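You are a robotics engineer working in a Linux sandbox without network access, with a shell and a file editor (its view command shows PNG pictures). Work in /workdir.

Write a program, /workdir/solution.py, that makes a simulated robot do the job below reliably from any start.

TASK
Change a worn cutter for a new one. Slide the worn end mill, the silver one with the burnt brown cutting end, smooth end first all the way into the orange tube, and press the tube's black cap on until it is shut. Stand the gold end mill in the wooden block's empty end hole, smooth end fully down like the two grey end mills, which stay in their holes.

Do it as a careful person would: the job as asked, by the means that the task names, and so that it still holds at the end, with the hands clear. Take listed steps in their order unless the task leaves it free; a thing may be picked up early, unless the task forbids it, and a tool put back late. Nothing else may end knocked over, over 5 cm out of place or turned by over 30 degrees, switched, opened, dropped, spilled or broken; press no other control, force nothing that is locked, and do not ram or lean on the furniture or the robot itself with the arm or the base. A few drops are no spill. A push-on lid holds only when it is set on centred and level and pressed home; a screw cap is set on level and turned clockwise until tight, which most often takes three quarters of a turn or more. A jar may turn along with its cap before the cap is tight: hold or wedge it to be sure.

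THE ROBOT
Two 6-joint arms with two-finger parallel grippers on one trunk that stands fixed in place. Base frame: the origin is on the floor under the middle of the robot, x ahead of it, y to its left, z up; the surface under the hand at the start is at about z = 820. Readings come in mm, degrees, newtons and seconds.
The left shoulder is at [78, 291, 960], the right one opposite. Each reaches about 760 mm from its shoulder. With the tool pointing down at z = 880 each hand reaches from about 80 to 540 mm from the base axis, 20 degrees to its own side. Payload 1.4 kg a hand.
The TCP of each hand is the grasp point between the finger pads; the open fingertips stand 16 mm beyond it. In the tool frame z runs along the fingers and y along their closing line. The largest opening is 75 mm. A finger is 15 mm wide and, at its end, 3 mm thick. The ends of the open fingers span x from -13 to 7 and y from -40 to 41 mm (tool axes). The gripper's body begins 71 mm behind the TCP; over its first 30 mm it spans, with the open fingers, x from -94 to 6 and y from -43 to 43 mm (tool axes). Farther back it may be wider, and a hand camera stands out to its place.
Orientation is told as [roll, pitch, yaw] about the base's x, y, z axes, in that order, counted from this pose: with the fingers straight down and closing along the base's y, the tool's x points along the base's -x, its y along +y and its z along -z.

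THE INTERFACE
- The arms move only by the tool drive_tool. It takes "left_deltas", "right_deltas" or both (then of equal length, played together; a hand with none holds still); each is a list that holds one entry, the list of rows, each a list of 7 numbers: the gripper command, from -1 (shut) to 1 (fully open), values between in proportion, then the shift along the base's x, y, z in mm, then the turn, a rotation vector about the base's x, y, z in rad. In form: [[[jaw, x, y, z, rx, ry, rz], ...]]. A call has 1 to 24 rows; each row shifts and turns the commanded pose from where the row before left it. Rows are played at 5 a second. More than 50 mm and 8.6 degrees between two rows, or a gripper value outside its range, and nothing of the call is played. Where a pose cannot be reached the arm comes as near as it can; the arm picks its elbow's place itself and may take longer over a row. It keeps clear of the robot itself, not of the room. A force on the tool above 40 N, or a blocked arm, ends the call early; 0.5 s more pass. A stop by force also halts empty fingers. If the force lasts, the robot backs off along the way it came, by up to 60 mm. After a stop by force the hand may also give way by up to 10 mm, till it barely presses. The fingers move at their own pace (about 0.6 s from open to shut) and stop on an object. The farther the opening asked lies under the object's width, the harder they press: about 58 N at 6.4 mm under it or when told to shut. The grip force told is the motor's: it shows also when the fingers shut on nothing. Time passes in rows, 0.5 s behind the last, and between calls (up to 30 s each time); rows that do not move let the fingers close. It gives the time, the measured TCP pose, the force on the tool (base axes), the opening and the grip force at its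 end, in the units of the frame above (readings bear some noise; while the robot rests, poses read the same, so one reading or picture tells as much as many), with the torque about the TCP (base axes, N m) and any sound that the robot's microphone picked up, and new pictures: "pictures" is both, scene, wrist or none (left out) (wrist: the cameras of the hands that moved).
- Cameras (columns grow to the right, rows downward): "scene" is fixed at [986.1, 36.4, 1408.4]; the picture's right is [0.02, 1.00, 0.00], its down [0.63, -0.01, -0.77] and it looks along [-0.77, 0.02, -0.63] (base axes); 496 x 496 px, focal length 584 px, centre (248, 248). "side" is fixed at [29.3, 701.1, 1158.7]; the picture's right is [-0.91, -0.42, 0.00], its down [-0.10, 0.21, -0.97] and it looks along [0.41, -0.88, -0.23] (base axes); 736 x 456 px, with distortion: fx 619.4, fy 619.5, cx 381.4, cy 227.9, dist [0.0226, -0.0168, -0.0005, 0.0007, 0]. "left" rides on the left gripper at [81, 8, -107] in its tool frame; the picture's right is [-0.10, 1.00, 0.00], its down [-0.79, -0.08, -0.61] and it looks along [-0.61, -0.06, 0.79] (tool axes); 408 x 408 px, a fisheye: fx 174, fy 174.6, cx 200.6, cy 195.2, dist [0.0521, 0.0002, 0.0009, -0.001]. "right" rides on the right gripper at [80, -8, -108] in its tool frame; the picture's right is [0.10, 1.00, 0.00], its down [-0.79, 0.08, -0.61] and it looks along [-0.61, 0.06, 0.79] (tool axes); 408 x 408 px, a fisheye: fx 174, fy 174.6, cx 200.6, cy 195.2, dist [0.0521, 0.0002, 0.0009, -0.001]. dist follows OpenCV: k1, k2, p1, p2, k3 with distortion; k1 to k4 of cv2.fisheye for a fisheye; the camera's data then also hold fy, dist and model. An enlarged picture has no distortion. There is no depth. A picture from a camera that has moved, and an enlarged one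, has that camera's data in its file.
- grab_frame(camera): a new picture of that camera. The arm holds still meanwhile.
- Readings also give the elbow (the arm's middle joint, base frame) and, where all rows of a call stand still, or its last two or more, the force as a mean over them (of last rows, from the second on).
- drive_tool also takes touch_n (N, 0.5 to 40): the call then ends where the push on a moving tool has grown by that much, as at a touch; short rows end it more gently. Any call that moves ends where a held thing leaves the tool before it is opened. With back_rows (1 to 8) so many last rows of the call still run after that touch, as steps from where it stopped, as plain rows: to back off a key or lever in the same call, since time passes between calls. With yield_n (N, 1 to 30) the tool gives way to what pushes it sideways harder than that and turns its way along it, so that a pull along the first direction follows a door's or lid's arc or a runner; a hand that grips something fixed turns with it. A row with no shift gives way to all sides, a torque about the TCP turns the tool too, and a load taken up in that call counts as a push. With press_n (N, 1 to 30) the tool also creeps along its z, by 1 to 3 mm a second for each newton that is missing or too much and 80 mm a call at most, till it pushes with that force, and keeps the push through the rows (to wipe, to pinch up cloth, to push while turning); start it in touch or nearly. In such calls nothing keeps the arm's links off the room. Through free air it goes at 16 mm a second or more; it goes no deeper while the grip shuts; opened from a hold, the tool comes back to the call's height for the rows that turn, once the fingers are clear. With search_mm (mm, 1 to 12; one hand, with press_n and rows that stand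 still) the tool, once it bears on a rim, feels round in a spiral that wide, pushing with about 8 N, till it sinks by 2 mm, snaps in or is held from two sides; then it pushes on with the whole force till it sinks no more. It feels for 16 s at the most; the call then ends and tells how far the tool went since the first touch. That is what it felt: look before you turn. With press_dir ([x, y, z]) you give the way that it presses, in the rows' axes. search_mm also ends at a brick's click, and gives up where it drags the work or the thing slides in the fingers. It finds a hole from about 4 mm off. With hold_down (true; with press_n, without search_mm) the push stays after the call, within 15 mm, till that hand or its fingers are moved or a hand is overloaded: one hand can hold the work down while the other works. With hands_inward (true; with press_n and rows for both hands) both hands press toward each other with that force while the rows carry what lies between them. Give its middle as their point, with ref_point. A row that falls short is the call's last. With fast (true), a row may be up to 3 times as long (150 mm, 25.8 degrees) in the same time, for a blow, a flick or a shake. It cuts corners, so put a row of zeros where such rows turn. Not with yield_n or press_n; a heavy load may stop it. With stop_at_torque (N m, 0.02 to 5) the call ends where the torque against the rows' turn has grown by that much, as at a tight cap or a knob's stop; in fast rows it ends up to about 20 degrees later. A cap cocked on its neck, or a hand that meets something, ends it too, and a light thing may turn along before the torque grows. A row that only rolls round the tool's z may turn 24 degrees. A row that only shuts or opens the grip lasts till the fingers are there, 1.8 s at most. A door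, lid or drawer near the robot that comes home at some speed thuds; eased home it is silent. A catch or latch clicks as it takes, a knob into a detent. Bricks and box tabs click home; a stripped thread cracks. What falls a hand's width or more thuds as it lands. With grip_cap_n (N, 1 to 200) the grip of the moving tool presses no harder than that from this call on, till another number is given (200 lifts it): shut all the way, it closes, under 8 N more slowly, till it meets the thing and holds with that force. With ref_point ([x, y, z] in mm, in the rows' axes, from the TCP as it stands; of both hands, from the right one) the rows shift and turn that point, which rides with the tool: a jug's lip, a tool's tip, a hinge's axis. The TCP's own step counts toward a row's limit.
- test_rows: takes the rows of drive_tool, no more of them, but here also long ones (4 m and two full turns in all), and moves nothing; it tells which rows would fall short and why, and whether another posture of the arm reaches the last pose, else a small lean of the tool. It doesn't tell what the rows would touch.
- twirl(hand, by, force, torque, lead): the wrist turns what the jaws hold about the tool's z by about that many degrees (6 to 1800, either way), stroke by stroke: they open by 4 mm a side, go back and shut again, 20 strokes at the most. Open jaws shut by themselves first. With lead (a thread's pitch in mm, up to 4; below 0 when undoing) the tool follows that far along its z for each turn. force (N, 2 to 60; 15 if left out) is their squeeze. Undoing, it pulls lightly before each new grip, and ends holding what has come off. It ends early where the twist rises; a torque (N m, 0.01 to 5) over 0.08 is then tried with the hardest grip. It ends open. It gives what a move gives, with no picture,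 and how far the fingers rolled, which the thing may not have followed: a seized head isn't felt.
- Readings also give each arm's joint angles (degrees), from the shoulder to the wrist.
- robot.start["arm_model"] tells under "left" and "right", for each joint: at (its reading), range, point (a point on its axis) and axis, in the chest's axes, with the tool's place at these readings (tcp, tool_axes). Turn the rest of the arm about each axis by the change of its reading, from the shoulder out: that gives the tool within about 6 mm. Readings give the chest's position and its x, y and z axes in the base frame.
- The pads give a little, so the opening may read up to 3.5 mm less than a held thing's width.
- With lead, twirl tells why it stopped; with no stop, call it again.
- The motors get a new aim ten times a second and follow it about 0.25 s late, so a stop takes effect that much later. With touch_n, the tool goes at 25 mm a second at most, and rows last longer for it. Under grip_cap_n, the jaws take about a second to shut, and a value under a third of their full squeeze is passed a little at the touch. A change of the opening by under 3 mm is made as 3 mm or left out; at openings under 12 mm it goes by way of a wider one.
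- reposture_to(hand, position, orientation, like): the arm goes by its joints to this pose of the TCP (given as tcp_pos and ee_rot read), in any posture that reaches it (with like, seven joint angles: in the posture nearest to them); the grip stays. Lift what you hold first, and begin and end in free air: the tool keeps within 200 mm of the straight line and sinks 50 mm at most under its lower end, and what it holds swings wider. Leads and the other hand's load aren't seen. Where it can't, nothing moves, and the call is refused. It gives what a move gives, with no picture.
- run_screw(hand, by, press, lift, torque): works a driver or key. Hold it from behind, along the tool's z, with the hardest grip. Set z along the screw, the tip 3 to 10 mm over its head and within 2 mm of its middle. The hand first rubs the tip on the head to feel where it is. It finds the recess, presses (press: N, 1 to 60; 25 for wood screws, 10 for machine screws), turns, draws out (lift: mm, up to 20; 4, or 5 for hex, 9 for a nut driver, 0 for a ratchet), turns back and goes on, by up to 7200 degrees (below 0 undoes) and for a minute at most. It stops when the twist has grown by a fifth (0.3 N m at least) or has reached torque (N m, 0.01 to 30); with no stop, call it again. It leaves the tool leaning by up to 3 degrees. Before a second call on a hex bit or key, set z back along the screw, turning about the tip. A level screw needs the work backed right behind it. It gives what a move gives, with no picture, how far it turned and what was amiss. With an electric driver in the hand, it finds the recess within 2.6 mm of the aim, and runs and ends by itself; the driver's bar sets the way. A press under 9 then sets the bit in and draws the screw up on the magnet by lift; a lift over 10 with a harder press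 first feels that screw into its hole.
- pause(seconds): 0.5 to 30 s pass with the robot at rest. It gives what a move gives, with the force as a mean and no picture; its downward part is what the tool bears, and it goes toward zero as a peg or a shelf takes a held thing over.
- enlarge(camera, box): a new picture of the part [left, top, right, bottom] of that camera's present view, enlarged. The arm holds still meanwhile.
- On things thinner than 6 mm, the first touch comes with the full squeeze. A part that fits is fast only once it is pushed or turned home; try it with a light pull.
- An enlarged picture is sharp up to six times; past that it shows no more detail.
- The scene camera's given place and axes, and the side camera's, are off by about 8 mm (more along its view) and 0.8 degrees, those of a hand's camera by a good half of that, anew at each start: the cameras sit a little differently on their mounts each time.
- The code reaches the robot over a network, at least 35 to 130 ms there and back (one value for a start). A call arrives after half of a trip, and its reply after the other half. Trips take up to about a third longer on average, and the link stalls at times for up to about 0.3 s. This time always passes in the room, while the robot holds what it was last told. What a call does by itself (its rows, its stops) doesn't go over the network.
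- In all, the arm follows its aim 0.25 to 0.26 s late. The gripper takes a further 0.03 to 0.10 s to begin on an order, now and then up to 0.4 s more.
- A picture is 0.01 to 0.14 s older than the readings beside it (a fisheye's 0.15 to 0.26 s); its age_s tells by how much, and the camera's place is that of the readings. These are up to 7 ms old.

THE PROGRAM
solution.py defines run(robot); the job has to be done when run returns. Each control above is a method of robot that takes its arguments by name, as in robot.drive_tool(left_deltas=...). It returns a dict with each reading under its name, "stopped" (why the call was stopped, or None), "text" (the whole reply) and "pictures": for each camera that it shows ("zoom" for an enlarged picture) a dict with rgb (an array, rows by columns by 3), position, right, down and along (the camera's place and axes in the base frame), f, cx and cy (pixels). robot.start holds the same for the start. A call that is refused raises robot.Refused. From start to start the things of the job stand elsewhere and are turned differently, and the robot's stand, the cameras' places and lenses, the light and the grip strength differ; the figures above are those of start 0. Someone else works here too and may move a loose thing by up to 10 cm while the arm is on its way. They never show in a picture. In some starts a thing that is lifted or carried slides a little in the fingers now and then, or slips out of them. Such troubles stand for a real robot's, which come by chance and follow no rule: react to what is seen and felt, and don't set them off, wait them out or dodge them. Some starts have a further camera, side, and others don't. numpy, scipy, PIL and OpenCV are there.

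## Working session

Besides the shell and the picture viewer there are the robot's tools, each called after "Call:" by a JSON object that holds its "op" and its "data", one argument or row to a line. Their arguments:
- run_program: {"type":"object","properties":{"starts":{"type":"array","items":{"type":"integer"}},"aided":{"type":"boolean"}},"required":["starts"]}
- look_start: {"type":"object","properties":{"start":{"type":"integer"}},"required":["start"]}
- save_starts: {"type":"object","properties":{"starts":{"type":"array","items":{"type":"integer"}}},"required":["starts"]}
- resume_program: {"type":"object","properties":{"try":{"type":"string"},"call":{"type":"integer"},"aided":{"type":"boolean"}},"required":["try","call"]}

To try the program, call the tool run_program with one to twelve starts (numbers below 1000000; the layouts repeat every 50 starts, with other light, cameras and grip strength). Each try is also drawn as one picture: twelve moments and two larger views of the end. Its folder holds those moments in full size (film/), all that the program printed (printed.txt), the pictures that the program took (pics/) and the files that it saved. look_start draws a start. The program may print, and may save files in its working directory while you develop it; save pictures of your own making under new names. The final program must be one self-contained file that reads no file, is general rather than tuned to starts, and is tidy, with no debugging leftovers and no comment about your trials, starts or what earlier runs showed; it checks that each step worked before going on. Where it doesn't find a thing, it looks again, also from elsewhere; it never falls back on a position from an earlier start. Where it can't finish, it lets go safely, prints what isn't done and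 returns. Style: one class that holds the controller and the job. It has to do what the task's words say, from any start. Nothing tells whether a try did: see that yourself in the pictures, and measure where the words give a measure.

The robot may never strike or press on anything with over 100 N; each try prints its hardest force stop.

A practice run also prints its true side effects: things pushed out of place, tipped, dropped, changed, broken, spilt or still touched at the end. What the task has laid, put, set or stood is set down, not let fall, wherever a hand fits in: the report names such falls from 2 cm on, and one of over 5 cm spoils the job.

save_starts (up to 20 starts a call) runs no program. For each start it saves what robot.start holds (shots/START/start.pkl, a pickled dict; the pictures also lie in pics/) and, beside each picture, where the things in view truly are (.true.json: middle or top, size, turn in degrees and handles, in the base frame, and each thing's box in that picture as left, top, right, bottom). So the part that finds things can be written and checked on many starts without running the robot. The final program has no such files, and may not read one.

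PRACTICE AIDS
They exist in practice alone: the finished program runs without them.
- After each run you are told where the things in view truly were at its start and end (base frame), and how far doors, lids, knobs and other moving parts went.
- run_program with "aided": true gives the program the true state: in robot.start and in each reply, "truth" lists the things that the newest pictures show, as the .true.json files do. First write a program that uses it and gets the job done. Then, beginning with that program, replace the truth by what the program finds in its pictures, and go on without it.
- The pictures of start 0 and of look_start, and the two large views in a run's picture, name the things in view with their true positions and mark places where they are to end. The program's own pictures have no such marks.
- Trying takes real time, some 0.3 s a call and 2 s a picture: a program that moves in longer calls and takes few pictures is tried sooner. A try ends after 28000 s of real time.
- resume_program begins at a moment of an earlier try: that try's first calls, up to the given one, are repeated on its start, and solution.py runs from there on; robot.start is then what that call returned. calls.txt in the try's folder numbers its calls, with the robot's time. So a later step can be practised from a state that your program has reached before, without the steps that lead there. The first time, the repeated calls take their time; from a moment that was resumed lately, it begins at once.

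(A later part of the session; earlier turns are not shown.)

```bash
cd /workdir; for r in runs/023*; do echo $r; grep -E "PICK|DIP|DEPTH|heard|PRINT|short|PRESS|push|trim|adopt.*True" $r/trace.txt | grep -v "560\.  *0\." | sed -E "s/'(hand|along|heading|tilt|opening|ease)': //g; s/np.float64//" | cut -c1-135; done
```

```text
runs/023_start0
[14 15s]   adopt scene gold True [449.3 159.5 826. ] -> [449.3 159.5 826. ] 180
[35 59s] PICK worn {'left', 42, 180, 12, 26, 15.25}
[57 95s] PICK worn {'right', 80.0, 0, -30, 28, (14.911342965821168)}
[104 172s] DIP worn True [-1.8 -1.4 -6.5]
[110 183s] PICK cap {'left', 0, -45, 20, 48, (13.980258670054823)}
[141 232s]  trim 1 [0.02, -0.18]
[153 243s] DIP cap True [ -0.8  -0.9 -11.7]
[153 243s] PRESS tilt 18 q [30.1 39.  64.9 52.9 90.2  5.6]
[154 244s]   push [-2.3  0.1  6. ] F [-3.8  1.8 -1.1] aim-q [ 0.   0.3  0.2 -0.1  0.  -0.1]
[155 245s]   push [-1.9  0.5  4.3] F [-11.3   5.6  -1.5] aim-q [ 0.1  0.3  0.7 -0.3  0.  -0. ]
[156 246s]   push [ 0.  -1.8  3.3] F [-2.9  0.1  1.5] aim-q [ 0.1  0.5  1.1  0.2  0.1 -0. ]
[157 247s]   push [ 0.3 -2.3  2.9] F [ 6.  -3.9  7. ] aim-q [ 0.   0.9  1.5  0.7  0.1 -0.1]
[158 248s]   push [-0.8 -0.6  1.9] F [-3.8  2.4  3.6] aim-q [ 0.1  1.8  1.3  1.9  0.1 -0. ]
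[159 249s]   push [-1.9 -1.1  1.3] F [-2.5  1.8  6. ] aim-q [-0.   2.6  1.5  2.5  0.  -0. ]
[160 251s] ['heard: snap']
[160 251s]   push [-1.6 -2.3  0.2] F [ 4.8 -3.5 11. ] aim-q [-0.2  3.2  1.9  3.3  0.1 -0.1]
[161 253s]   push [-0.8 -1.7  3.2] F [ 7.7 -4.2  4.9] aim-q [-0.1  0.4  0.  -0.1 -0.2 -0. ]
[169 260s] DEPTH cap 14.83 [ 0.2  0.1 77.2] 0.2
[169 260s] PICK gold {'left', 42, 180, 34, 26, (14.61133689872894)}
[194 303s] PICK gold {'right', 75.0, 0, -20, 28, (12.885792484527434)}
[239 398s]  trim 8 [-0.03, -0.15]
[246 411s]  trim 4 [-0.05, -0.16]
[256 418s] DIP gold True [-1.8  0.4 -6.8]
[265 428s] DEPTH gold 27.04 [-56.7   1.1   9. ] 0.4
runs/023_start22
[13 14s]   adopt scene gold True [557.9 101.5 826. ] -> [557.9 101.5 826. ] 181
[21 27s]   adopt left block True [729.8  76.1 838. ] -> [729.8  76.1 838. ] 91
[35 58s] PICK worn {'left', 42, 180, 34, 26, 15.25}
[59 102s] PICK worn {'left', 80.0, 0, -30, 28, 15.25}
[93 166s]  trim 2 [-0.45, 0.56]
[101 171s] DIP worn True [-1.1  0.8 -5.9]
[108 184s] PICK cap {'left', 0, -30, 36, 48, (11.65580269782376)}
[149 263s]  trim 9 [-0.16, -0.16]
[162 273s] DIP cap True [ -1.7   0.4 -11.8]
[162 273s] PRESS tilt 34 q [ 26.9  42.7  62.8  39.7  76.5 -16.8]
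[163 274s]   push [-3.4  0.9  5.7] F [-2.7  1.6 -0.6] aim-q [-0.  -0.1  0.5  0.6  0.2 -0. ]
[164 275s]   push [-3.2  1.5  5.3] F [ 1.6 -1.4  2.3] aim-q [-0.   0.3  0.8  1.1  0.3 -0.2]
[165 276s]   push [-3.   1.5  4.6] F [ 1.7 -1.7  2.8] aim-q [-0.   0.6  1.   1.9  0.5 -0.1]
[166 277s]   push [-2.8  2.3  4.2] F [ 1.  -0.1  3.4] aim-q [-0.1  1.   1.4  2.4  0.2 -0.2]
[167 278s]   push [-4.   3.   3.2] F [-1.  -0.6  5.6] aim-q [-0.   1.5  2.4  3.3  0.6 -0.1]
[168 279s]   push [-2.8  2.2  1.6] F [ 6.  -3.2  7.8] aim-q [-0.   2.2  2.5  5.3  0.9 -0.1]
[169 280s] ['heard: snap']
[169 280s]   push [-3.8  3.4 -0.1] F [ 1.  -0.7  8. ] aim-q [ 0.1  2.9  3.3  6.5  1.3 -0. ]
[170 282s]   push [-0.1  0.1  3.6] F [-2.2  1.7 -1.1] aim-q [-0.1 -0.5  1.  -0.5 -0.3 -0. ]
[178 289s] DEPTH cap 14.72 [ 0.   0.2 77.3] 0.6
[178 289s] PICK gold {'left', 72, 180, 34, 26, (6.389415045463375)}
[208 348s] PICK gold {'left', 75.0, 0, -20, 28, (5.888167954372758)}
[247 430s]  trim 4 [-0.04, -0.29]
[258 438s] DIP gold True [-1.  -0.1 -7.6]
[267 448s] DEPTH gold 26.65 [-56.7   0.2   9.4] 0.3
runs/023_start9
[14 15s]   adopt scene gold True [512.2  90.8 826. ] -> [512.2  90.8 826. ] 180
[23 30s]   adopt left block True [684.   65.5 838. ] -> [684.   65.5 838. ] 270
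[37 61s] PICK worn {'left', 42, 180, 22, 26, 15.25}
[62 110s] PICK worn {'left', 80.0, 0, -30, 28, 15.25}
[97 163s] DIP worn True [-2.  -1.  -5.9]
[103 175s] PICK cap {'left', 0, -45, 36, 48, (11.452588935141971)}
[138 237s]  trim 5 [-0.05, 0.12]
[143 244s]  trim 2 [-0.05, -0.29]
[155 254s] DIP cap True [ -2.3   0.7 -10.6]
[155 254s] PRESS tilt 35 q [29.9 45.1 59.5 42.3 93.   5.2]
[156 255s]   push [-3.7  1.2  5. ] F [-0.4  0.3  0.4] aim-q [-0.   0.4  0.2  0.8  0.1  0. ]
[157 256s]   push [-2.8  1.4  4.4] F [-2.3  1.   1.6] aim-q [-0.   0.8  0.7  1.6  0.1  0.1]
[158 257s]   push [-2.4  1.1  3.9] F [ 3.5 -1.8  3.3] aim-q [-0.   1.3  0.8  3.  -0.   0.1]
[159 258s]   push [-2.6  0.6  3.4] F [ 3.3 -2.4  4. ] aim-q [-0.1  1.8  0.8  4.4 -0.1  0. ]
[160 259s] ['heard: snap']
[160 259s]   push [-6.1  2.8  1.8] F [ 2.4 -1.2  5.3] aim-q [-0.   2.5  1.7  5.5  0.   0.1]
[161 261s]   push [-3.2  1.2  3.2] F [ 2.9 -1.4  0.6] aim-q [-0.   0.5 -0.2 -0.2  0.1  0. ]
[169 269s] DEPTH cap 14.38 [ 0.1  0.1 77.6] 0.3
[169 269s] PICK gold {'left', 42, 180, 34, 26, (13.961273673327609)}
[195 317s] PICK gold {'left', 75.0, 0, -20, 28, (12.012333658309139)}
[234 390s]   adopt scene block True [678.2  64.4 838. ] -> [669.2  60.2 838. ] 279
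[255 419s]   adopt scene block True [673.2  66.2 838. ] -> [665.7  60.7 838. ] 279
[286 490s]  trim 14 [-1.09, -1.02]
[299 522s]  trim 10 [-0.2, 0.1]
[308 542s]  trim 6 [-0.24, -0.06]
[314 553s]  trim 3 [0.21, 0.2]
[327 578s]   adopt scene block True [666.   68.5 838. ] -> [654.8  55.7 838. ] 286
[360 632s]   adopt scene block True [655.   61.3 838. ] -> [642.8  58.4 838. ] 293
[393 686s]   adopt scene block True [642.6  62.5 838. ] -> [625.6  71.  838. ] 299
[426 740s]   adopt scene block True [626.4  72.6 838. ] -> [607.2  82.3 838. ] 305
[459 794s]   adopt scene block True [609.5  81.6 838. ] -> [589.3  91.5 838. ] 312
[494 864s]  trim 10 [0.46, -0.51]
[506 874s] DIP gold False [ 4.2 -1.7  1.2]
[518 902s]  trim 5 [1.03, 0.68]
[530 912s] DIP gold False [ 5.6 -1.   1.3]
[547 956s]  trim 12 [0.05, 1.4]
[554 970s]  trim 4 [0.12, 1.32]
[564 978s] DIP gold False [ 2.7  1.4 -0.3]
[579 1016s]  trim 9 [-1.09, 0.94]
[587 1033s]  trim 5 [-1.25, 0.56]
[593 1043s]  trim 3 [-1.25, 0.54]
[604 1052s] DIP gold False [ 0.4 -0.1 -0.2]
[623 1103s]  trim 14 [-1.35, -0.97]
[634 1112s] DIP gold False [ 0.7 -1.3  0.1]
[644 1134s]  trim 5 [-0.14, -1.55]
[655 1143s] DIP gold False [ 1.8 -1.3 -0.4]
[664 1162s]  trim 2 [1.09, -0.91]
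[676 1172s] DIP gold False [ 4.5 -2.6 -0.2]
[677 1173s] PRINT Setback: the gold does not go into the block.
[683 1188s]   adopt scene block True [593.4  91.8 838. ] -> [581.4 100.5 838. ] 311
[700 1225s] PICK gold {'left', 75.0, 0, -30, 28, (14.26025340393389)}
[735 1289s]  trim 4 [-0.2, -0.19]
[746 1306s]   adopt scene block True [583.7  98.6 838. ] -> [573.3 103.6 838. ] 313
[775 1369s]  trim 14 [-0.84, -0.12]
[786 1386s]   adopt scene block True [576.3 100.7 838. ] -> [566.6 103.5 838. ] 316
[805 1417s]  trim 4 [0.03, -0.08]
[816 1434s]   adopt scene block True [568.5  99.6 838. ] -> [559.6 100.7 838. ] 321
[847 1503s]  trim 14 [0.38, -0.31]
[858 1520s]   adopt scene block True [561.   98.7 838. ] -> [552.3  95.5 838. ] 326
[878 1554s]  trim 3 [0.22, 0.81]
[889 1571s]   adopt scene block True [552.4  95.5 838. ] -> [545.2  95.3 838. ] 329
[919 1637s]  trim 14 [-1.3, 0.48]
[930 1654s]   adopt scene block True [543.4  96.5 838. ] -> [532.5  95.9 838. ] 333
[960 1721s]  trim 14 [-1.5, -0.4]
[971 1738s]   adopt scene block True [534.2  94.5 838. ] -> [523.4  94.8 838. ] 336
[1002 1807s]  trim 14 [-1.31, -0.73]
[1013 1824s]   adopt scene block True [523.5  94.8 838. ] -> [513.3  94.4 838. ] 338
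[1014 1824s]   adopt scene block True [523.5  94.8 838. ] -> [513.7  94.4 838. ] 338
[1045 1894s]  trim 14 [-0.16, -0.68]
[1056 1911s]   adopt scene block True [513.5  94.1 838. ] -> [504.1  93.8 838. ] 339
[1087 1981s]  trim 14 [0.52, 0.96]
[1097 1996s]   adopt scene block True [505.  93. 838.] -> [495.9  92.5 838. ] 342
[1128 2066s]  trim 14 [-0.56, 0.36]
[1140 2085s]   adopt scene block True [497.1  92.6 838. ] -> [488.7  90.9 838. ] 344
[1160 2120s]  trim 3 [-1.16, 0.62]
[1173 2141s]   adopt scene block True [488.8  92.2 838. ] -> [476.6  94.7 838. ] 344
[1204 2211s]  trim 14 [-1.91, -0.87]
[1221 2257s]  trim 14 [-1.99, -1.3]
[1228 2261s] DIP gold False [ 6.1 -5.2  0.4]
[1249 2318s]  trim 14 [0.5, -2.23]
[1255 2329s]  trim 3 [-0.02, -1.25]
[1261 2339s]  trim 3 [0.21, -1.66]
[1278 2385s]  trim 14 [-0.08, -1.06]
[1290 2415s]  trim 6 [1.26, -0.95]
[1302 2425s] DIP gold False [ 5.6 -3.1  0.6]
[1303 2427s] PRINT Setback: the gold does not go into the block.
[1310 2443s]   adopt scene block True [476.1  96.6 838. ] -> [463.2  99.8 838. ] 343
[1311 2443s]   adopt scene block True [476.1  96.6 838. ] -> [462.9  99.1 838. ] 343
[1313 2443s]   adopt left block True [476.2  96.6 838. ] -> [467.1 100.8 838. ] 343
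[1328 2476s] PICK gold {'left', 75.0, 0, -30, 28, (14.0804894740349)}
[1368 2553s]  trim 7 [0.07, -0.26]
[1374 2563s]  trim 3 [0.27, -0.07]
[1383 2584s]  trim 6 [0.07, -0.08]
[1390 2597s]  trim 4 [0.16, 0.23]
[1398 2614s]  trim 2 [-0.19, 0.11]
[1406 2631s]  trim 5 [0.22, 0.02]
[1410 2635s]  trim 1 [0.14, 0.21]
[1420 2643s] DIP gold False [ 4.  -1.8  1.3]
[1433 2656s] DIP gold False [ 4.  -2.8  1.6]
[1446 2670s] DIP gold False [ 4.5 -1.5  1. ]
[1457 2696s]  trim 6 [0.54, 0.43]
[1462 2703s]  trim 2 [0.35, 0.56]
[1473 2729s]  trim 8 [0.6, 0.9]
[1483 2752s]  trim 7 [0.49, 0.79]
[1498 2792s]  trim 9 [-0.43, 0.6]
[1505 2805s]  trim 4 [-0.48, 0.49]
[1515 2829s]  trim 7 [-0.36, 0.98]
[1524 2849s]  trim 6 [-0.67, 0.59]
[1531 2862s]  trim 2 [-0.69, -0.02]
[1538 2876s]  trim 4 [-0.71, -0.24]
[1550 2906s]  trim 9 [-0.62, 0.06]
[1567 2952s]  trim 14 [-1.24, 0.56]
[1581 2970s] DIP gold False [ 3.3 -2.7  1.7]
[1590 2989s]  trim 4 [0.36, -0.81]
[1599 3009s]  trim 6 [0.34, -0.7]
[1604 3016s]  trim 2 [0.54, -0.74]
[1608 3020s]  trim 1 [0.54, -0.95]
[1618 3044s]  trim 6 [1.2, 0.79]
[1629 3052s] DIP gold False [ 4.5 -1.2  1.6]
[1643 3087s]  trim 9 [0.28, 1.41]
[1651 3104s]  trim 5 [0.14, 1.25]
[1658 3118s]  trim 4 [0.12, 1.24]
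[1675 3164s]  trim 14 [-0.06, 1.82]
[1684 3184s]  trim 3 [-1.51, 0.55]
[1695 3210s]  trim 8 [-1.28, 0.88]
[1709 3246s]  trim 11 [-1.01, 0.82]
[1718 3266s]  trim 6 [-1.19, 0.57]
[1730 3296s]  trim 7 [-1.35, -0.92]
[1738 3313s]  trim 5 [-1.43, -0.74]
[1744 3323s]  trim 3 [-1.33, -0.98]
[1751 3337s]  trim 4 [-1.2, -0.92]
[1759 3354s]  trim 4 [0.08, -1.58]
[1770 3362s] DIP gold False [ 3.9 -2.9  2.1]
[1777 3374s]  trim 2 [1.16, -0.7]
[1782 3382s]  trim 2 [1.2, -0.94]
[1787 3389s]  trim 2 [1.09, -0.76]
[1791 3393s]  trim 1 [1.32, -0.97]
[1791 3393s] PRINT Setback: the gold does not go into the block.
[1797 3409s]   adopt scene block True [450.1 111.7 838. ] -> [438.6 112.9 838. ] 340
[1813 3440s] PICK gold {'left', 75.0, 0, -30, 28, (13.805882410076439)}
[1859 3539s]  trim 14 [-0.39, -0.35]
[1872 3562s]   adopt scene block True [441.1 114.9 838. ] -> [428.9 119.2 838. ] 340
[1892 3596s]  trim 4 [-0.2, 0.17]
[1904 3618s]   adopt scene block True [433.1 119.1 838. ] -> [425.7 122.9 838. ] 338
[1934 3684s]  trim 14 [0.17, 0.8]
[1946 3706s]   adopt scene block True [429.1 123.9 838. ] -> [419.3 129.3 838. ] 336
[1976 3772s]  trim 14 [0.9, 0.47]
[1988 3795s]   adopt scene block True [421.9 130.4 838. ] -> [413.7 135.  838. ] 335
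[2008 3829s]  trim 4 [0.44, 0.68]
[2020 3852s]   adopt scene block True [416.3 135.3 838. ] -> [409.8 140.1 838. ] 333
[2039 3884s]  trim 3 [-0.65, 0.69]
[2056 3930s]  trim 14 [-0.56, 2.03]
[2068 3959s]  trim 9 [-0.21, 0.75]
[2085 4005s]  trim 14 [-0.47, 0.67]
[2095 4028s]  trim 4 [-0.88, -0.25]
[2107 4038s] DIP gold False [ 2.1 -1.3  1.4]
[2117 4060s]  trim 3 [-0.66, -0.59]
[2129 4070s] DIP gold False [ 3.2 -2.   1.3]
[2145 4111s]  trim 11 [0.34, -0.41]
[2157 4121s] DIP gold False [ 5.5 -3.9  1.6]
[2176 4172s]  trim 14 [0.79, 1.24]
[2183 4185s]  trim 4 [1.1, 0.55]
[2197 4222s]  trim 11 [1.54, 0.57]
[2201 4226s]  trim 1 [1.2, 0.61]
[2221 4281s]  trim 14 [-0.56, 1.68]
[2238 4326s]  trim 14 [-0.44, 2.05]
[2245 4340s]  trim 4 [0.15, 1.25]
[2255 4348s] DIP gold False [3.2 1.5 1.6]
[2263 4363s]  trim 3 [-1.12, 0.71]
[2267 4367s]  trim 1 [-1.41, 1.02]
[2278 4376s] DIP gold False [ 1.7 -0.6  1.6]
[2286 4391s]  trim 2 [-1.24, -0.91]
[2298 4401s] DIP gold False [ 2.2 -2.7  1.3]
[2312 4416s] DIP gold False [ 2.6 -3.1  1.3]
[2332 4470s]  trim 14 [1.63, -0.22]
[2336 4474s]  trim 1 [1.38, -0.56]
[2342 4484s]  trim 3 [1.49, -0.91]
[2355 4517s]  trim 10 [1.29, -0.77]
[2355 4517s] PRINT Setback: the gold does not go into the block.
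[2355 4517s] PRINT Not done: the gold end mill does not stand in the block.
```

```bash
cd /workdir; ls; wc -l src/*.py; cat src/1_geo.py
```

```text
a.png
armerr.pkl
b.png
base_exp.py
build.sh
c.png
dev.py
job.py
kin.py
kin2.py
lg.py
m0.png
m1.png
mont.py
mounts.pkl
off.py
old
pics
plot.py
runs
shots
solution.py
src
start0
summ.py
t_arm.py
t_arm2.py
t_fing.py
t_fit.py
t_loc.py
t_mask.py
t_moves.py
t_plan.py
t_press.py
t_scene.py
v.py
w.py
  188 src/1_geo.py
  209 src/2_vis.py
  993 src/3_job.py
   79 src/9_dev.py
 1469 total
"""Stows a worn end mill in its tube, shuts the tube, and stands the new end mill in the block.

One Kalman filter holds the poses of the things and the cameras and the errors of the arms' joints. It is fed by
fitting the things' outlines to the pictures, and every move is planned from it. Lengths are in mm, angles in degrees.
"""
import copy
import itertools
from types import SimpleNamespace

import cv2
import numpy as np
from scipy.spatial.transform import Rotation

# The arms. Stiffness is in N m per degree; play is how far a joint's true angle wanders about its reading.
SIDE = {'left': 1, 'right': -1}
OTHER = {'left': 'right', 'right': 'left'}
LOWER, UPPER = np.array([-148, -88, 32, -88, 20, -118]), np.array([173, 118, 165, 88, 160, 118])
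STIFFNESS = np.radians([80, 80, 80, 5, 5, 5])
PLAY = np.array([0.25, 0.3, 0.3, 0.4, 0.4, 0.5])
DITHER = (-1.6, 1.35, -1.2, 1.05, -0.9, 0.75, -0.6, 0.45, -0.3, 0.15, 0)
UP, DOWN_POSE = np.array([0.0, 0.0, 1.0]), np.diag([-1.0, 1.0, -1.0])

# A hand in its tool's axes: the fingers' ends, and boxes round the body, rail, wrist, camera bar and camera.
TIPS = np.array([[7.0, 0.0, 16.0], [-5.5, 0.0, 16.0]])
HAND = np.array([[[-94, -45, -101], [6, 45, -71]], [[-70, -70, -112], [-18, 70, -85]], [[-80, -38, -270], [-8, 38, -71]],
                 [[-8, -20, -140], [80, 20, -112]], [[62, -26, -128], [98, 26, -90]]], float)
CORNERS = np.array([corner for box in HAND for corner in itertools.product(*box.T)])

# The bench and the things. A thing's own frame has its origin in its foot (a mill's smooth end) and z along it.
TABLE, TRAVEL = 820.0, 950.0
BENCH = np.array([[270.0, -400.0], [850.0, 400.0]])
MILL_RADIUS, MILL_LENGTH, SHANK, MILL_WEIGHT = 6.0, 83.0, 43.0, 0.65
TUBE_RADIUS, TUBE_BORE, TUBE_HEIGHT, TUBE_FLOOR = 11.9, 9.0, 92.0, 4.0
CAP_RADIUS, CAP_HEIGHT, CAP_SEAT = 16.0, 18.0, 15.0
BLOCK, HOLES, HOLE_RADIUS, HOLE_DEPTH = np.array([160.0, 44.0, 36.0]), (-57.0, -19.0, 19.0, 57.0), 6.9, 28.0
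MILLS = ('gold', 'worn')
SIZES = {'cap': (CAP_RADIUS, CAP_HEIGHT), 'tube': (TUBE_RADIUS, TUBE_HEIGHT), 'block': (24.0, BLOCK[0]),
         'gold': (MILL_RADIUS, MILL_LENGTH), 'worn': (MILL_RADIUS, MILL_LENGTH)}
MOUTHS = {'tube': TUBE_HEIGHT * UP, 'block': np.array([HOLES[0], 0, BLOCK[2]])}

# How the colour inside an edge differs from the colour outside it.
WARM, DARK, LIGHT, ANY = (0.75, 0.2, -0.95), (-0.58, -0.58, -0.58), (0.75, 0.6, 0.2), (0.0, 0.0, 0.0)


def unit(v):
    return v / (np.linalg.norm(v, axis=-1, keepdims=True) + 1e-12)


def ramp(x, low, high):
    return np.clip((x - low) / (high - low), 0, 1)


def turn(axis, degrees):
    """Rotation about the x, y or z axis (0, 1, 2)."""
    c, s = np.cos(np.radians(degrees)), np.sin(np.radians(degrees))
    i, j = (axis + 1) % 3, (axis + 2) % 3
    R = np.eye(3)
    R[i, i], R[i, j], R[j, i], R[j, j] = c, -s, s, c
    return R


def spin(rotation_vector):
    return Rotation.from_rotvec(rotation_vector).as_matrix()


def twist_between(start, end):
    return Rotation.from_matrix(end @ start.T).as_rotvec()


def bearing(v):
    return np.degrees(np.arctan2(v[1], v[0]))


def toward(degrees):
    return turn(2, degrees)[:, 0]


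def leaning(heading, tilt):
    """Tool axes with the fingers tilted from straight down toward a heading, the camera behind them."""
    return turn(2, heading) @ turn(1, -tilt) @ DOWN_POSE


def lying(yaw):
    """The axes of a mill that lies with its cutting end toward a heading."""
    return turn(2, yaw) @ turn(1, 90)


def root(hand):
    return np.array([60.0, 300.0 * SIDE[hand], 960.0])


def chain(hand, q):
    """TCP, tool axes, and a point and the direction of each joint's axis."""
    s = SIDE[hand]
    swivel = turn(2, -s * q[0])
    pitch = swivel @ turn(1, q[1] + q[2] + q[3] - 180)
    R = pitch @ turn(0, s * (q[4] - 90)) @ turn(2, s * q[5]) @ DOWN_POSE
    shoulder = root(hand) + 20 * swivel[:, 0]
    elbow = shoulder + swivel @ turn(1, q[1]) @ [0, 0, 264]
    wrist = elbow + swivel @ turn(1, q[1] + q[2] - 90) @ [245, 0, 60]
    centre = wrist - 74 * pitch[:, 2]
    across = swivel[:, 1]
    points = np.array([root(hand), shoulder, elbow, wrist, centre, centre])
    axes = np.array([-s * UP, across, across, across, s * pitch[:, 0], -s * R[:, 2]])
    return centre + R @ [44, 0, 166.3], R, points, axes


def forward(hand, q):
    return chain(hand, q)[:2]


def inverse(hand, p, R):
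    """Joint angles for a tool pose; out of reach, the elbow's angle falls below its range."""
    s = SIDE[hand]
    centre = p - R @ [44, 0, 166.3] - root(hand)
    swivel = bearing(centre)
    M = turn(2, -swivel) @ R @ DOWN_POSE
    pitch = np.arctan2(M[0, 2], M[2, 2])
    out, high = np.hypot(*centre[:2]) - 20 + 74 * np.sin(pitch), centre[2] + 74 * np.cos(pitch)
    upper, fore = 264, np.hypot(245, 60)
    bend = np.arccos(np.clip((out ** 2 + high ** 2 - upper ** 2 - fore ** 2) / (2 * upper * fore), -1, 1))
    j2 = np.degrees(np.arctan2(out, high) - np.arctan2(fore * np.sin(bend), upper + fore * np.cos(bend)))
    j3 = np.degrees(bend) + 13.76
    return np.array([-s * swivel, j2, j3, 180 + np.degrees(pitch) - j2 - j3,
                     90 - s * np.degrees(np.arcsin(np.clip(M[1, 2], -1, 1))),
                     s * np.degrees(np.arctan2(M[1, 0], M[1, 1]))])


def jacobian(hand, q, point):
    """How a point that rides on the tool moves, in mm for a degree of each joint (3 by 6)."""
    _, _, points, axes = chain(hand, q)
    return np.radians(np.cross(axes, point - points)).T


def preload(hand, q, point, force):
    """How far the joints' aims must lie beyond their angles for the tool to exert a force at a point."""
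    return np.degrees(jacobian(hand, q, point).T @ force) / 1000 / STIFFNESS


def band(hand, q):
    """How far friction may hold each joint away from its aim; the shoulder's grows with the arm's reach."""
    reach = np.linalg.norm((chain(hand, q)[2][3] - root(hand))[:2])
    return np.array([0.2, max(reach, 200) / 520, 0.45, 0.3, 0.38, 0.32])


def within_reach(hand, p, R):
    """A tool pose, with the tool tilted outward as far as the elbow needs to stay bent."""
    for tilt in range(0, 40, 2):
        tilted = spin(np.radians(tilt) * toward(bearing(p - root(hand)) - 90)) @ R
        if inverse(hand, p, tilted)[2] >= LOWER[2]:
            break
    return p, tilted


def finger_gap(X, width):
    """Roughly how far points in the tool's axes lie outside the fingers."""
    x, y, z = X[..., 0], np.abs(X[..., 1]) - width / 2, X[..., 2]
    thickness = np.maximum(2.8 + 0.18 * (16 - z), 7.6 - 0.39 * (z + 11))
    return np.max([z - 16, x - 7, 0.76 * (-x - 5.5 - 0.86 * (16 - z)), -y, 0.95 * (y - thickness), -75 - z], 0)


def box_gap(X, low, high):
    return np.maximum(low - X, X - high).max(-1)


def hand_gap(X, width):
    return np.min([finger_gap(X, width)] + [box_gap(X, *box) for box in HAND], 0)


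def thing_gap(kind, X):
    """Roughly how far points in a thing's own frame lie outside it."""
    if kind == 'block':
        return box_gap(X, BLOCK * [-0.5, -0.5, 0], BLOCK * [0.5, 0.5, 1])
    radius, length = SIZES[kind]
    return np.maximum(np.hypot(X[..., 0], X[..., 1]) - radius, np.abs(X[..., 2] - length / 2) - length / 2)


def surface(kind):
    """Points all over a thing; the block counts with a mill in every hole but the one to be filled."""
    if kind == 'block':
        top = list(itertools.product(np.linspace(-80, 80, 21), np.linspace(-22, 22, 5), BLOCK[2:]))
        return np.vstack([top] + [surface('gold') + [x, 0, BLOCK[2] - HOLE_DEPTH] for x in HOLES[1:]])
    radius, length = SIZES[kind]
    return np.array([radius * toward(a) + z * UP for a in range(0, 360, 90 if kind in MILLS else 30)
                     for z in np.linspace(0, length, int(length / 9) + 1)])


SURFACES = {kind: surface(kind) for kind in SIZES}
```

```bash
cd /workdir; cat src/2_vis.py; cat src/9_dev.py; cat build.sh
```

```text
def project(picture, X):
    """Pixels of points given in the camera's axes."""
    x, y, z = np.moveaxis(X, -1, 0)
    if picture.get('model') == 'fisheye':
        r = np.hypot(x, y) + 1e-9
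        angle = np.arctan2(r, z)
        scale = angle * np.polyval([*picture['dist'][::-1], 1], angle ** 2) / r
    else:
        scale = 1 / np.maximum(z, 1e-3)
    return np.stack([picture['cx'] + picture['f'] * x * scale,
                     picture['cy'] + picture.get('fy', picture['f']) * y * scale], -1)


def framed(picture, uv):
    """Which pixels lie well inside a picture, and inside a fisheye's circle."""
    inside = ((uv > 4) & (uv < np.array(picture['rgb'].shape[1::-1]) - 5)).all(-1)
    if picture.get('model') == 'fisheye':
        inside &= np.linalg.norm(uv - [picture['cx'], picture['cy']], axis=-1) < 1.12 * picture['f']
    return inside


def sample(image, uv):
    count = uv.size // 2
    grid = np.resize(np.clip(uv, -9, 9999).astype(np.float32), (count // 256 + 1, 256, 2))
    values = cv2.remap(image, grid, None, cv2.INTER_LINEAR, borderMode=cv2.BORDER_REPLICATE)
    return values.reshape(-1, *image.shape[2:])[:count].reshape(uv.shape[:-1] + image.shape[2:])


def straight(a, b, outward, count, contrast, slack=0.1):
    """Edge points as rows of: place, tangent, outward direction, contrast, and the model's slack in mm."""
    a, b = np.asarray(a, float), np.asarray(b, float)
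    places = a + np.outer((np.arange(count) + 0.5) / count, b - a)
    return np.hstack([places, np.tile([*unit(b - a), *outward, *contrast, slack], (count, 1))])


def arc(centre, radius, middle, half, outward, count, contrast, slack=0.1):
    """Edge points on a level circle; outward has a radial and an axial part."""
    angle = middle + half * ((2 * np.arange(count) + 1) / count - 1)
    radial = np.stack([np.cos(angle), np.sin(angle), 0 * angle], 1)
    return np.hstack([centre + radius * radial, np.cross(UP, radial), outward[0] * radial + outward[1] * UP,
                      np.tile([*contrast, slack], (count, 1))])


def flanks(eye, radius, low, high, count, contrast, slack=0.1):
    """The two straight outlines of a cylinder."""
    middle, half = np.arctan2(eye[1], eye[0]), np.arccos(radius / max(np.hypot(*eye[:2]), radius))
    radials = [np.array([np.cos(a), np.sin(a), 0]) for a in (middle - half, middle + half)]
    return np.vstack([straight(radius * r + low * UP, radius * r + high * UP, r, count, contrast, slack)
                      for r in radials])


def rim(eye, radius, height, facing, count, contrast, bevel=0.0, slack=0.1):
    """The outline of a cylinder's end that faces up (1) or down (-1)."""
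    middle = np.arctan2(eye[1], eye[0]) + np.pi * (facing * (eye[2] - height) > 0)
    return arc((height - facing * bevel) * UP, radius - bevel, middle, 1.35, (1, facing), count, contrast, slack)


def outline(kind, eye):
    """The edges of a thing as seen from a point in its own frame."""
    if kind == 'tube':
        parts = [flanks(eye, TUBE_RADIUS, 1, TUBE_HEIGHT - 2, 24, WARM), rim(eye, TUBE_RADIUS, 0, -1, 12, WARM),
                 rim(eye, TUBE_RADIUS, TUBE_HEIGHT, 1, 12, WARM, 0.3)]
        if eye[2] > TUBE_HEIGHT + 0.3 * np.hypot(*eye[:2]):
            parts.append(arc(MOUTHS['tube'], TUBE_BORE, 0, np.pi, (-1, 0), 16, LIGHT, 0.25))
    elif kind == 'cap':
        parts = [flanks(eye, CAP_RADIUS, 2, CAP_HEIGHT - 2, 6, DARK), rim(eye, CAP_RADIUS, 0, -1, 24, DARK, 0.2),
                 rim(eye, CAP_RADIUS, CAP_HEIGHT, 1, 16, DARK, 0.3)]
    elif kind in MILLS:
        smooth, fluted = (WARM, WARM) if kind == 'gold' else (ANY, DARK)
        parts = [flanks(eye, MILL_RADIUS, 1, SHANK, 20, smooth, 0.05), rim(eye, MILL_RADIUS, 0, -1, 10, smooth, 0.1),
                 flanks(eye, MILL_RADIUS - 0.6, SHANK + 6, MILL_LENGTH - 2, 8, fluted, 0.7),
                 rim(eye, MILL_RADIUS - 0.6, MILL_LENGTH - 0.5, 1, 6, fluted, slack=0.7)]
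    else:
        parts, half = [], BLOCK / 2
        for along, sign_a, sign_b in itertools.product(range(3), (-1, 1), (-1, 1)):
            a, b = sign_a * np.eye(3)[(along + 1) % 3], sign_b * np.eye(3)[(along + 2) % 3]
            centre, reach = half * (UP + a + b), np.eye(3)[along] * (half - 2)
            if (eye - centre) @ a * ((eye - centre) @ b) < 0:
                parts.append(straight(centre - reach, centre + reach, a + b, 8 if along else 20, WARM, 0.2))
        over = eye - MOUTHS['block']
        if over[2] > 0.15 * np.hypot(*over[:2]):
            parts.append(arc(MOUTHS['block'], HOLE_RADIUS, 0, np.pi, (-1, 0), 24, ANY))
    return np.vstack(parts)


def finger_outline(width):
    """The edges of the open fingers as their own camera sees them."""
    parts = []
    for s in (-1, 1):
        y = s * width / 2
        parts += [straight((7, y + s * 2.9, 15), (7, y + s * 7.4, -10), (0, s, 0), 14, DARK),
                  straight((7, y + s * 8.4, -13), (7, y + s * 16.5, -34), (0, s, 0), 8, DARK, 0.3),
                  straight((7, y + s * 1.0, 16), (7, y + s * 2.2, 16), (0, 0, 1), 3, DARK),
                  straight((4, y, 15.8), (-4, y, 15.8), (0, -s, 1), 6, DARK),
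                  straight((-6.5, y, 15), (-25, y, -7), (0, -s, 0), 12, DARK)]
    return np.vstack(parts)


def find_edges(image, uv, normals, contrast, reach):
    """The offsets in pixels of the six clearest edges along each normal, and how clear they are (0 to 1).

    A clear edge has the expected contrast and a calm picture just outside it."""
    steps = np.arange(-2 * int(reach) - 4, 2 * int(reach) + 15) / 2
    along = normals[:, ::-1] * [-1, 1]
    profile = sum(sample(image, (uv + k * along)[:, None] + steps[:, None] * normals[:, None])
                  for k in (-1, 0, 1)) / 3
    change = profile[:, :-3] - profile[:, 3:]
    size = np.linalg.norm(change, axis=2)
    signed = np.einsum('nsc,nc->ns', change, contrast)
    strength = np.where(contrast.any(1)[:, None], np.minimum(size, np.maximum(signed, 0) * 2.5), size)
    beyond = cv2.dilate(strength, np.ones((1, 5)), anchor=(0, 0))[:, 7:-1]
    steps, strength = steps[1:-10] + 0.75, strength[:, 1:-7]
    before, at, after = size[:, :-8], size[:, 1:-7], size[:, 2:-6]
    clear = np.maximum(strength - 0.8 * beyond, 0) / (strength + 0.06)
    clear *= (at >= before) & (at > after)
    offsets = steps + np.clip(0.25 * (before - after) / np.minimum(before - 2 * at + after, -1e-6), -0.25, 0.25)
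    best = np.argsort(-clear, axis=1)[:, :6]
    return np.take_along_axis(offsets, best, 1), np.take_along_axis(clear, best, 1)


def agree(offsets, clear, modes, tolerance):
    """Picks for each point of an outline the edge that suits the best joint shift of all, out of a mix of modes.

    Gives each edge's offset, its clearness, and how far it lies from that shift."""
    random = np.random.default_rng(0)
    worth = np.float32(0.8 * ramp(clear, 0.15, 0.4) + 0.3 * clear)
    mixes = np.zeros((1, modes.shape[1]))
    for spread in (1.3, 0.5, 0.25, 0.12, 0.05):
        mixes = np.vstack([mixes, mixes[np.arange(500) % len(mixes)] + spread * random.normal(size=(500, mixes.shape[1]))])
        misses = np.float32(offsets - (mixes @ modes.T)[..., None])
        width = np.float32(np.hypot(tolerance, 0.2 * spread * np.linalg.norm(modes, axis=1)))[:, None]
        merit = worth / (1 + (misses / width) ** 2 / 2) ** 2
        order = np.argsort(0.4 * (mixes ** 2).sum(1) - merit.max(2).sum(1))
        mixes = mixes[order[:25]]
    chosen = np.arange(len(offsets)), merit[order[0]].argmax(1)
    return offsets[chosen], clear[chosen], misses[order[0]][chosen]


def likeness(image, kind):
    """For each pixel: how much it looks like a thing's foot, like its head, and unlike what lies round it."""
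    red, green, blue = np.moveaxis(image + 0.02, 2, 0)
    warmth, yellow, light, colour = 1 - blue / red, green / red, image.max(2), np.ptp(image, axis=2)
    clutter = np.maximum(ramp(light, 0.7, 0.4), ramp(colour / (light + 0.1), 0.15, 0.35))
    if kind == 'tube':
        foot = head = around = ramp(warmth, 0.45, 0.75) * ramp(yellow, 0.35, 0.48) * ramp(yellow, 0.8, 0.7)
    elif kind == 'gold':
        foot = head = ramp(warmth, 0.15, 0.45) * ramp(yellow, 0.62, 0.74)
        around = np.maximum(head, 0.7 * clutter)
    elif kind == 'block':
        foot = head = around = ramp(warmth, 0.15, 0.35) * ramp(warmth, 0.9, 0.78) * ramp(yellow, 0.45, 0.55)
    elif kind == 'cap':
        foot = head = ramp(light, 0.85, 0.5) * ramp(colour, 0.2, 0.08)
        around = clutter
    else:
        table = cv2.medianBlur(np.uint8(np.clip(light * 128, 0, 255)), 41) / np.float32(128)
        foot = ramp(cv2.blur(np.abs(light - table), (3, 3)), 0.03, 0.15) * ramp(np.abs(warmth), 0.4, 0.2)
        head = ramp(light / (table + 0.01), 0.85, 0.55) * ramp(warmth, 0.0, 0.25) * ramp(red - green, 0.45, 0.25)
        around = np.maximum(0.5 * foot, clutter)
    return np.dstack([foot, head, around]).astype(np.float32)


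def resemblance(picture, maps, kind, centres, yaws):
    """How well a thing on the table, with its middle at each of these places, matches a picture (up to 1)."""
    radius, length = SIZES[kind]
    axis = UP + 0 * centres if kind in ('tube', 'cap') else np.stack([np.cos(yaws), np.sin(yaws), 0 * yaws], 1)
    view = unit(centres - picture['eye'])
    side = unit(np.cross(axis, view))
    forth = np.cross(view, side)
    half = axis * length / 2 + forth * radius * np.abs((axis * view).sum(1, keepdims=True))
    pixel = np.linalg.norm(centres - picture['eye'], axis=1, keepdims=True) / picture['f']
    margin = 2 * pixel + (6.5 if kind == 'block' else 2.5)
    places = np.concatenate([np.linspace(-0.9, 0.9, 10), *[np.linspace(-0.7, 0.7, 6)] * 2])
    inner = [t * half + k * radius * side for t, k in zip(places, np.repeat([0, -0.5, 0.5], [10, 6, 6]))]
    sides = [t * half + k * (radius + margin) * side for k in (-1, 1) for t in np.linspace(-0.8, 0.8, 6)]
    ends = [t * (half + margin * forth) + k * radius * side for t in (-1, 1) for k in (-0.4, 0, 0.4)]
    uv = project(picture, (centres[:, None] + np.stack(inner + sides + ends, 1) - picture['eye']) @ picture['axes'])
    values = np.where(framed(picture, uv)[..., None], sample(maps, uv), [0, 0, 0.5])
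    inside = np.where(places > 0.2, values[:, :22, 1], values[:, :22, 0])
    weights = np.ones(22)
    if kind == 'tube':  # A white label may cover it above its foot.
        weights = np.select([places < -0.8, places < 0], [4, 0], 1)
    inside = inside @ weights / weights.sum()
    if kind == 'worn':
        inside = np.sqrt(inside * values[:, :22, 1][:, places > 0.45].mean(1))
    return inside - 0.7 * values[:, 22:34, 2].mean(1) - 0.4 * values[:, 34:, 2].mean(1)


def resting(kind, centre, yaw):
    """The pose of a thing that rests on the table with its middle over a place."""
    foot = np.array([centre[0], centre[1], TABLE])
    if kind in MILLS:
        return foot + MILL_RADIUS * UP - toward(yaw) * MILL_LENGTH / 2, lying(yaw)
    return foot, turn(2, yaw)


def reversed_in(picture, kind, p, R):
    """Evidence (above 0) that the gold mill's flutes, or the block's empty end hole, are at the other end."""
    def colours(points):
        return sample(picture['image'], project(picture, (p + points @ R.T - picture['eye']) @ picture['axes']))

    if kind == 'gold':
        lines = np.linspace(4, 36, 24)[:, None] * UP + np.array([[[0, y, 0]] for y in (-2.5, 0, 2.5)])
        foot, head = (np.abs(np.diff(colours(lines + z * UP).sum(2))).mean() for z in (0, SHANK))
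        return (foot - head) / (foot + head + 1e-6)
    spots = np.array(list(itertools.product((-2, 2), (-2, 2), BLOCK[2] + np.arange(0, 9, 2))), float)
    near, far = (colours(spots + [x, 0, 0]).mean(0) for x in (HOLES[0], HOLES[-1]))
    return near[2] / near[0] - far[2] / far[0]


# ---------------- development only ----------------
import pickle, time, traceback
np.set_printoptions(precision=1, suppress=True, linewidth=220)
TRUE = {'tube': 'end mill tube', 'cap': 'tube cap', 'block': 'end mill block', 'worn': 'worn 12 mm end mill', 'gold': '12 mm end mill'}
def slant(R): return np.degrees(np.arccos(np.clip(R[2, 2], -1, 1)))
class Tap:
    def __init__(s, robot): s.r = robot; s.start = robot.start; s.Refused = robot.Refused; s.n = 0; s.log = []; s.truth = robot.start.get('truth'); s.t = 0
    def __getattr__(s, k):
        def call(**kw):
            r = getattr(s.r, k)(**kw); s.n += 1; s.truth = r.get('truth', s.truth) if r.get('pictures') else s.truth; s.t = r.get('time_s', s.t)
            s.log.append((k, kw, r))
            ex = [l[:200] for l in r['text'].split('\n') if 'heard' in l or 'stopped' in l.lower() or 'short' in l]
            if ex: s.say(ex)
            return r
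        return call
    def say(s, *a):
        with open('trace.txt', 'a') as f: print(f'[{s.n} {s.t:.0f}s]', *a, file=f)
class Dev(Job):
    moves = []; fits = []
    def say(s, *a): s.robot.say(*a)
    def true(s, name):
        c = [np.array(t['centre']) for t in s.robot.truth or [] if t['name'] == TRUE.get(name)]
        return min(c, key=lambda x: np.linalg.norm(x - s.middle(name))) if c else None
    def picture(s, *a):
        p = super().picture(*a); p['n'] = s.robot.n; return p
    def fit(s, picture, name, *a):
        s.quality = (0, 0); before = s.snapshot(); ok = super().fit(picture, name, *a); s.fits.append((picture['n'], name, ok, before, s.snapshot(), s.lenses[picture['camera']]['white']))
        if not ok: s.say('  fit FAILED', picture['camera'], name, len(s.edges(picture, name)[0]), np.round(s.quality, 2).tolist())
        return ok
    def adopt(s, picture, name, centre, yaw):
        old = s.middle(name); ok = super().adopt(picture, name, centre, yaw); s.say('  adopt', picture['camera'], name, ok, old, '->', centre, round(yaw)); return ok
    def report(s, names):
        return ' '.join(f"{n}{s.middle(n) - s.true(n) if s.true(n) is not None else s.middle(n)}" for n in names if n in SIZES)
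    def survey(s, camera):
        seen = super().survey(camera); s.say(' survey', camera, s.report(seen)); return seen
    def inspect(s, camera, names, *a, **k):
        seen = super().inspect(camera, names, *a, **k); s.say(' inspect', camera, s.report(seen), *[f'cert {s.bodies[n].certainty:.2f}' for n in seen if n in ('gold', 'block')]); return seen
    def play(s, hand, aims, *a, **k):
        arm = s.arms[hand]; q0 = arm.q
        try:
            r = super().play(hand, aims, *a, **k)
            if s.tip: p, R = s.pose(hand); s.say('  push', p + R @ s.tip[1] - s.mouth('tube'), 'F', np.array(r[hand + '_wrist_force']), 'aim-q', arm.aim - arm.q)
            return r
        finally: s.moves.append((s.robot.n, hand, q0, np.array(aims), arm.q, arm.sag, s.droop(hand, arm.q), arm.load))
    def glide(s, hand, p, *a, **k):
        r = super().glide(hand, p, *a, **k); s.say('  glide', hand, p, 'err', s.pose(hand)[0] - p); return r
    def settle(s, hand, p, *a):
        n = s.robot.n; super().settle(hand, p, *a); s.say('  settle', s.robot.n - n, 'err', s.pose(hand)[0] - p, 'sag', s.arms[hand].sag.round(2).tolist())
    def pick(s, name, grip):
        s.say('PICK', name, vars(grip)); r = super().pick(name, grip); s.say(' picked', r, s.arms[grip.hand].width); return r
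    def lay(s, hand, p, R): s.say('LAY', p, round(bearing(R[:, 2]))); return super().lay(hand, p, R)
    def press(s, hand, tip):
        s.say('PRESS tilt', round(180 - slant(s.pose(hand)[1])), 'q', s.arms[hand].q); s.tip = hand, tip
        try: super().press(hand, tip)
        finally: s.tip = None
    tip = None
    def measure(s, name, host):
        r = super().measure(name, host); h = s.bodies[name]; hand = h.holder
        s.say(' MEASURE landing', s.landing(hand, name, host)[0].round(2).tolist(), 'h', round(s.pose(name)[0][2] - s.mouth(host)[2], 1), 'slant', round(slant(s.pose(name)[1]), 1), 'held', h.p, h.R[:, 2].round(3).tolist(), r); return r
    def trim(s, hand, name, host, goal, tol):
        n = s.robot.n; super().trim(hand, name, host, goal, tol); s.say(' trim', s.robot.n - n, s.landing(hand, name, host)[0].round(2).tolist())
    def dip(s, hand, name, host, depth):
        r = super().dip(hand, name, host, depth); s.say('DIP', name, r, s.pose(name)[0] - s.mouth(host)); return r
    def depth_in(s, name, *a):
        r = super().depth_in(name, *a); s.say('DEPTH', name, round(r, 2), s.bodies[name].p, round(slant(s.pose(name)[1]), 1)); return r
    def recover(s):
        s.say('RECOVER'); super().recover()
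def run(robot):
    global print
    tap = Tap(robot); job = None; import builtins; old = builtins.print
    def print(*a, **k):
        old(*a, **k)
        if not k: tap.say('PRINT', *a)
    try: job = Dev(tap); job.run()
    finally:
        pickle.dump(dict(start=tap.start, log=tap.log, moves=Dev.moves, fits=Dev.fits), open('log.pkl', 'wb'))
        if job: tap.say('END errors', *[a.error for a in job.arms.values()])
#!/bin/bash
# ./build.sh [dev]
cd /workdir; cat src/1_geo.py src/2_vis.py src/3_job.py > job.py
if [ "$1" = dev ]; then cat job.py src/9_dev.py > solution.py; else cp job.py solution.py; fi
python -c "import solution" && wc -l solution.py
```

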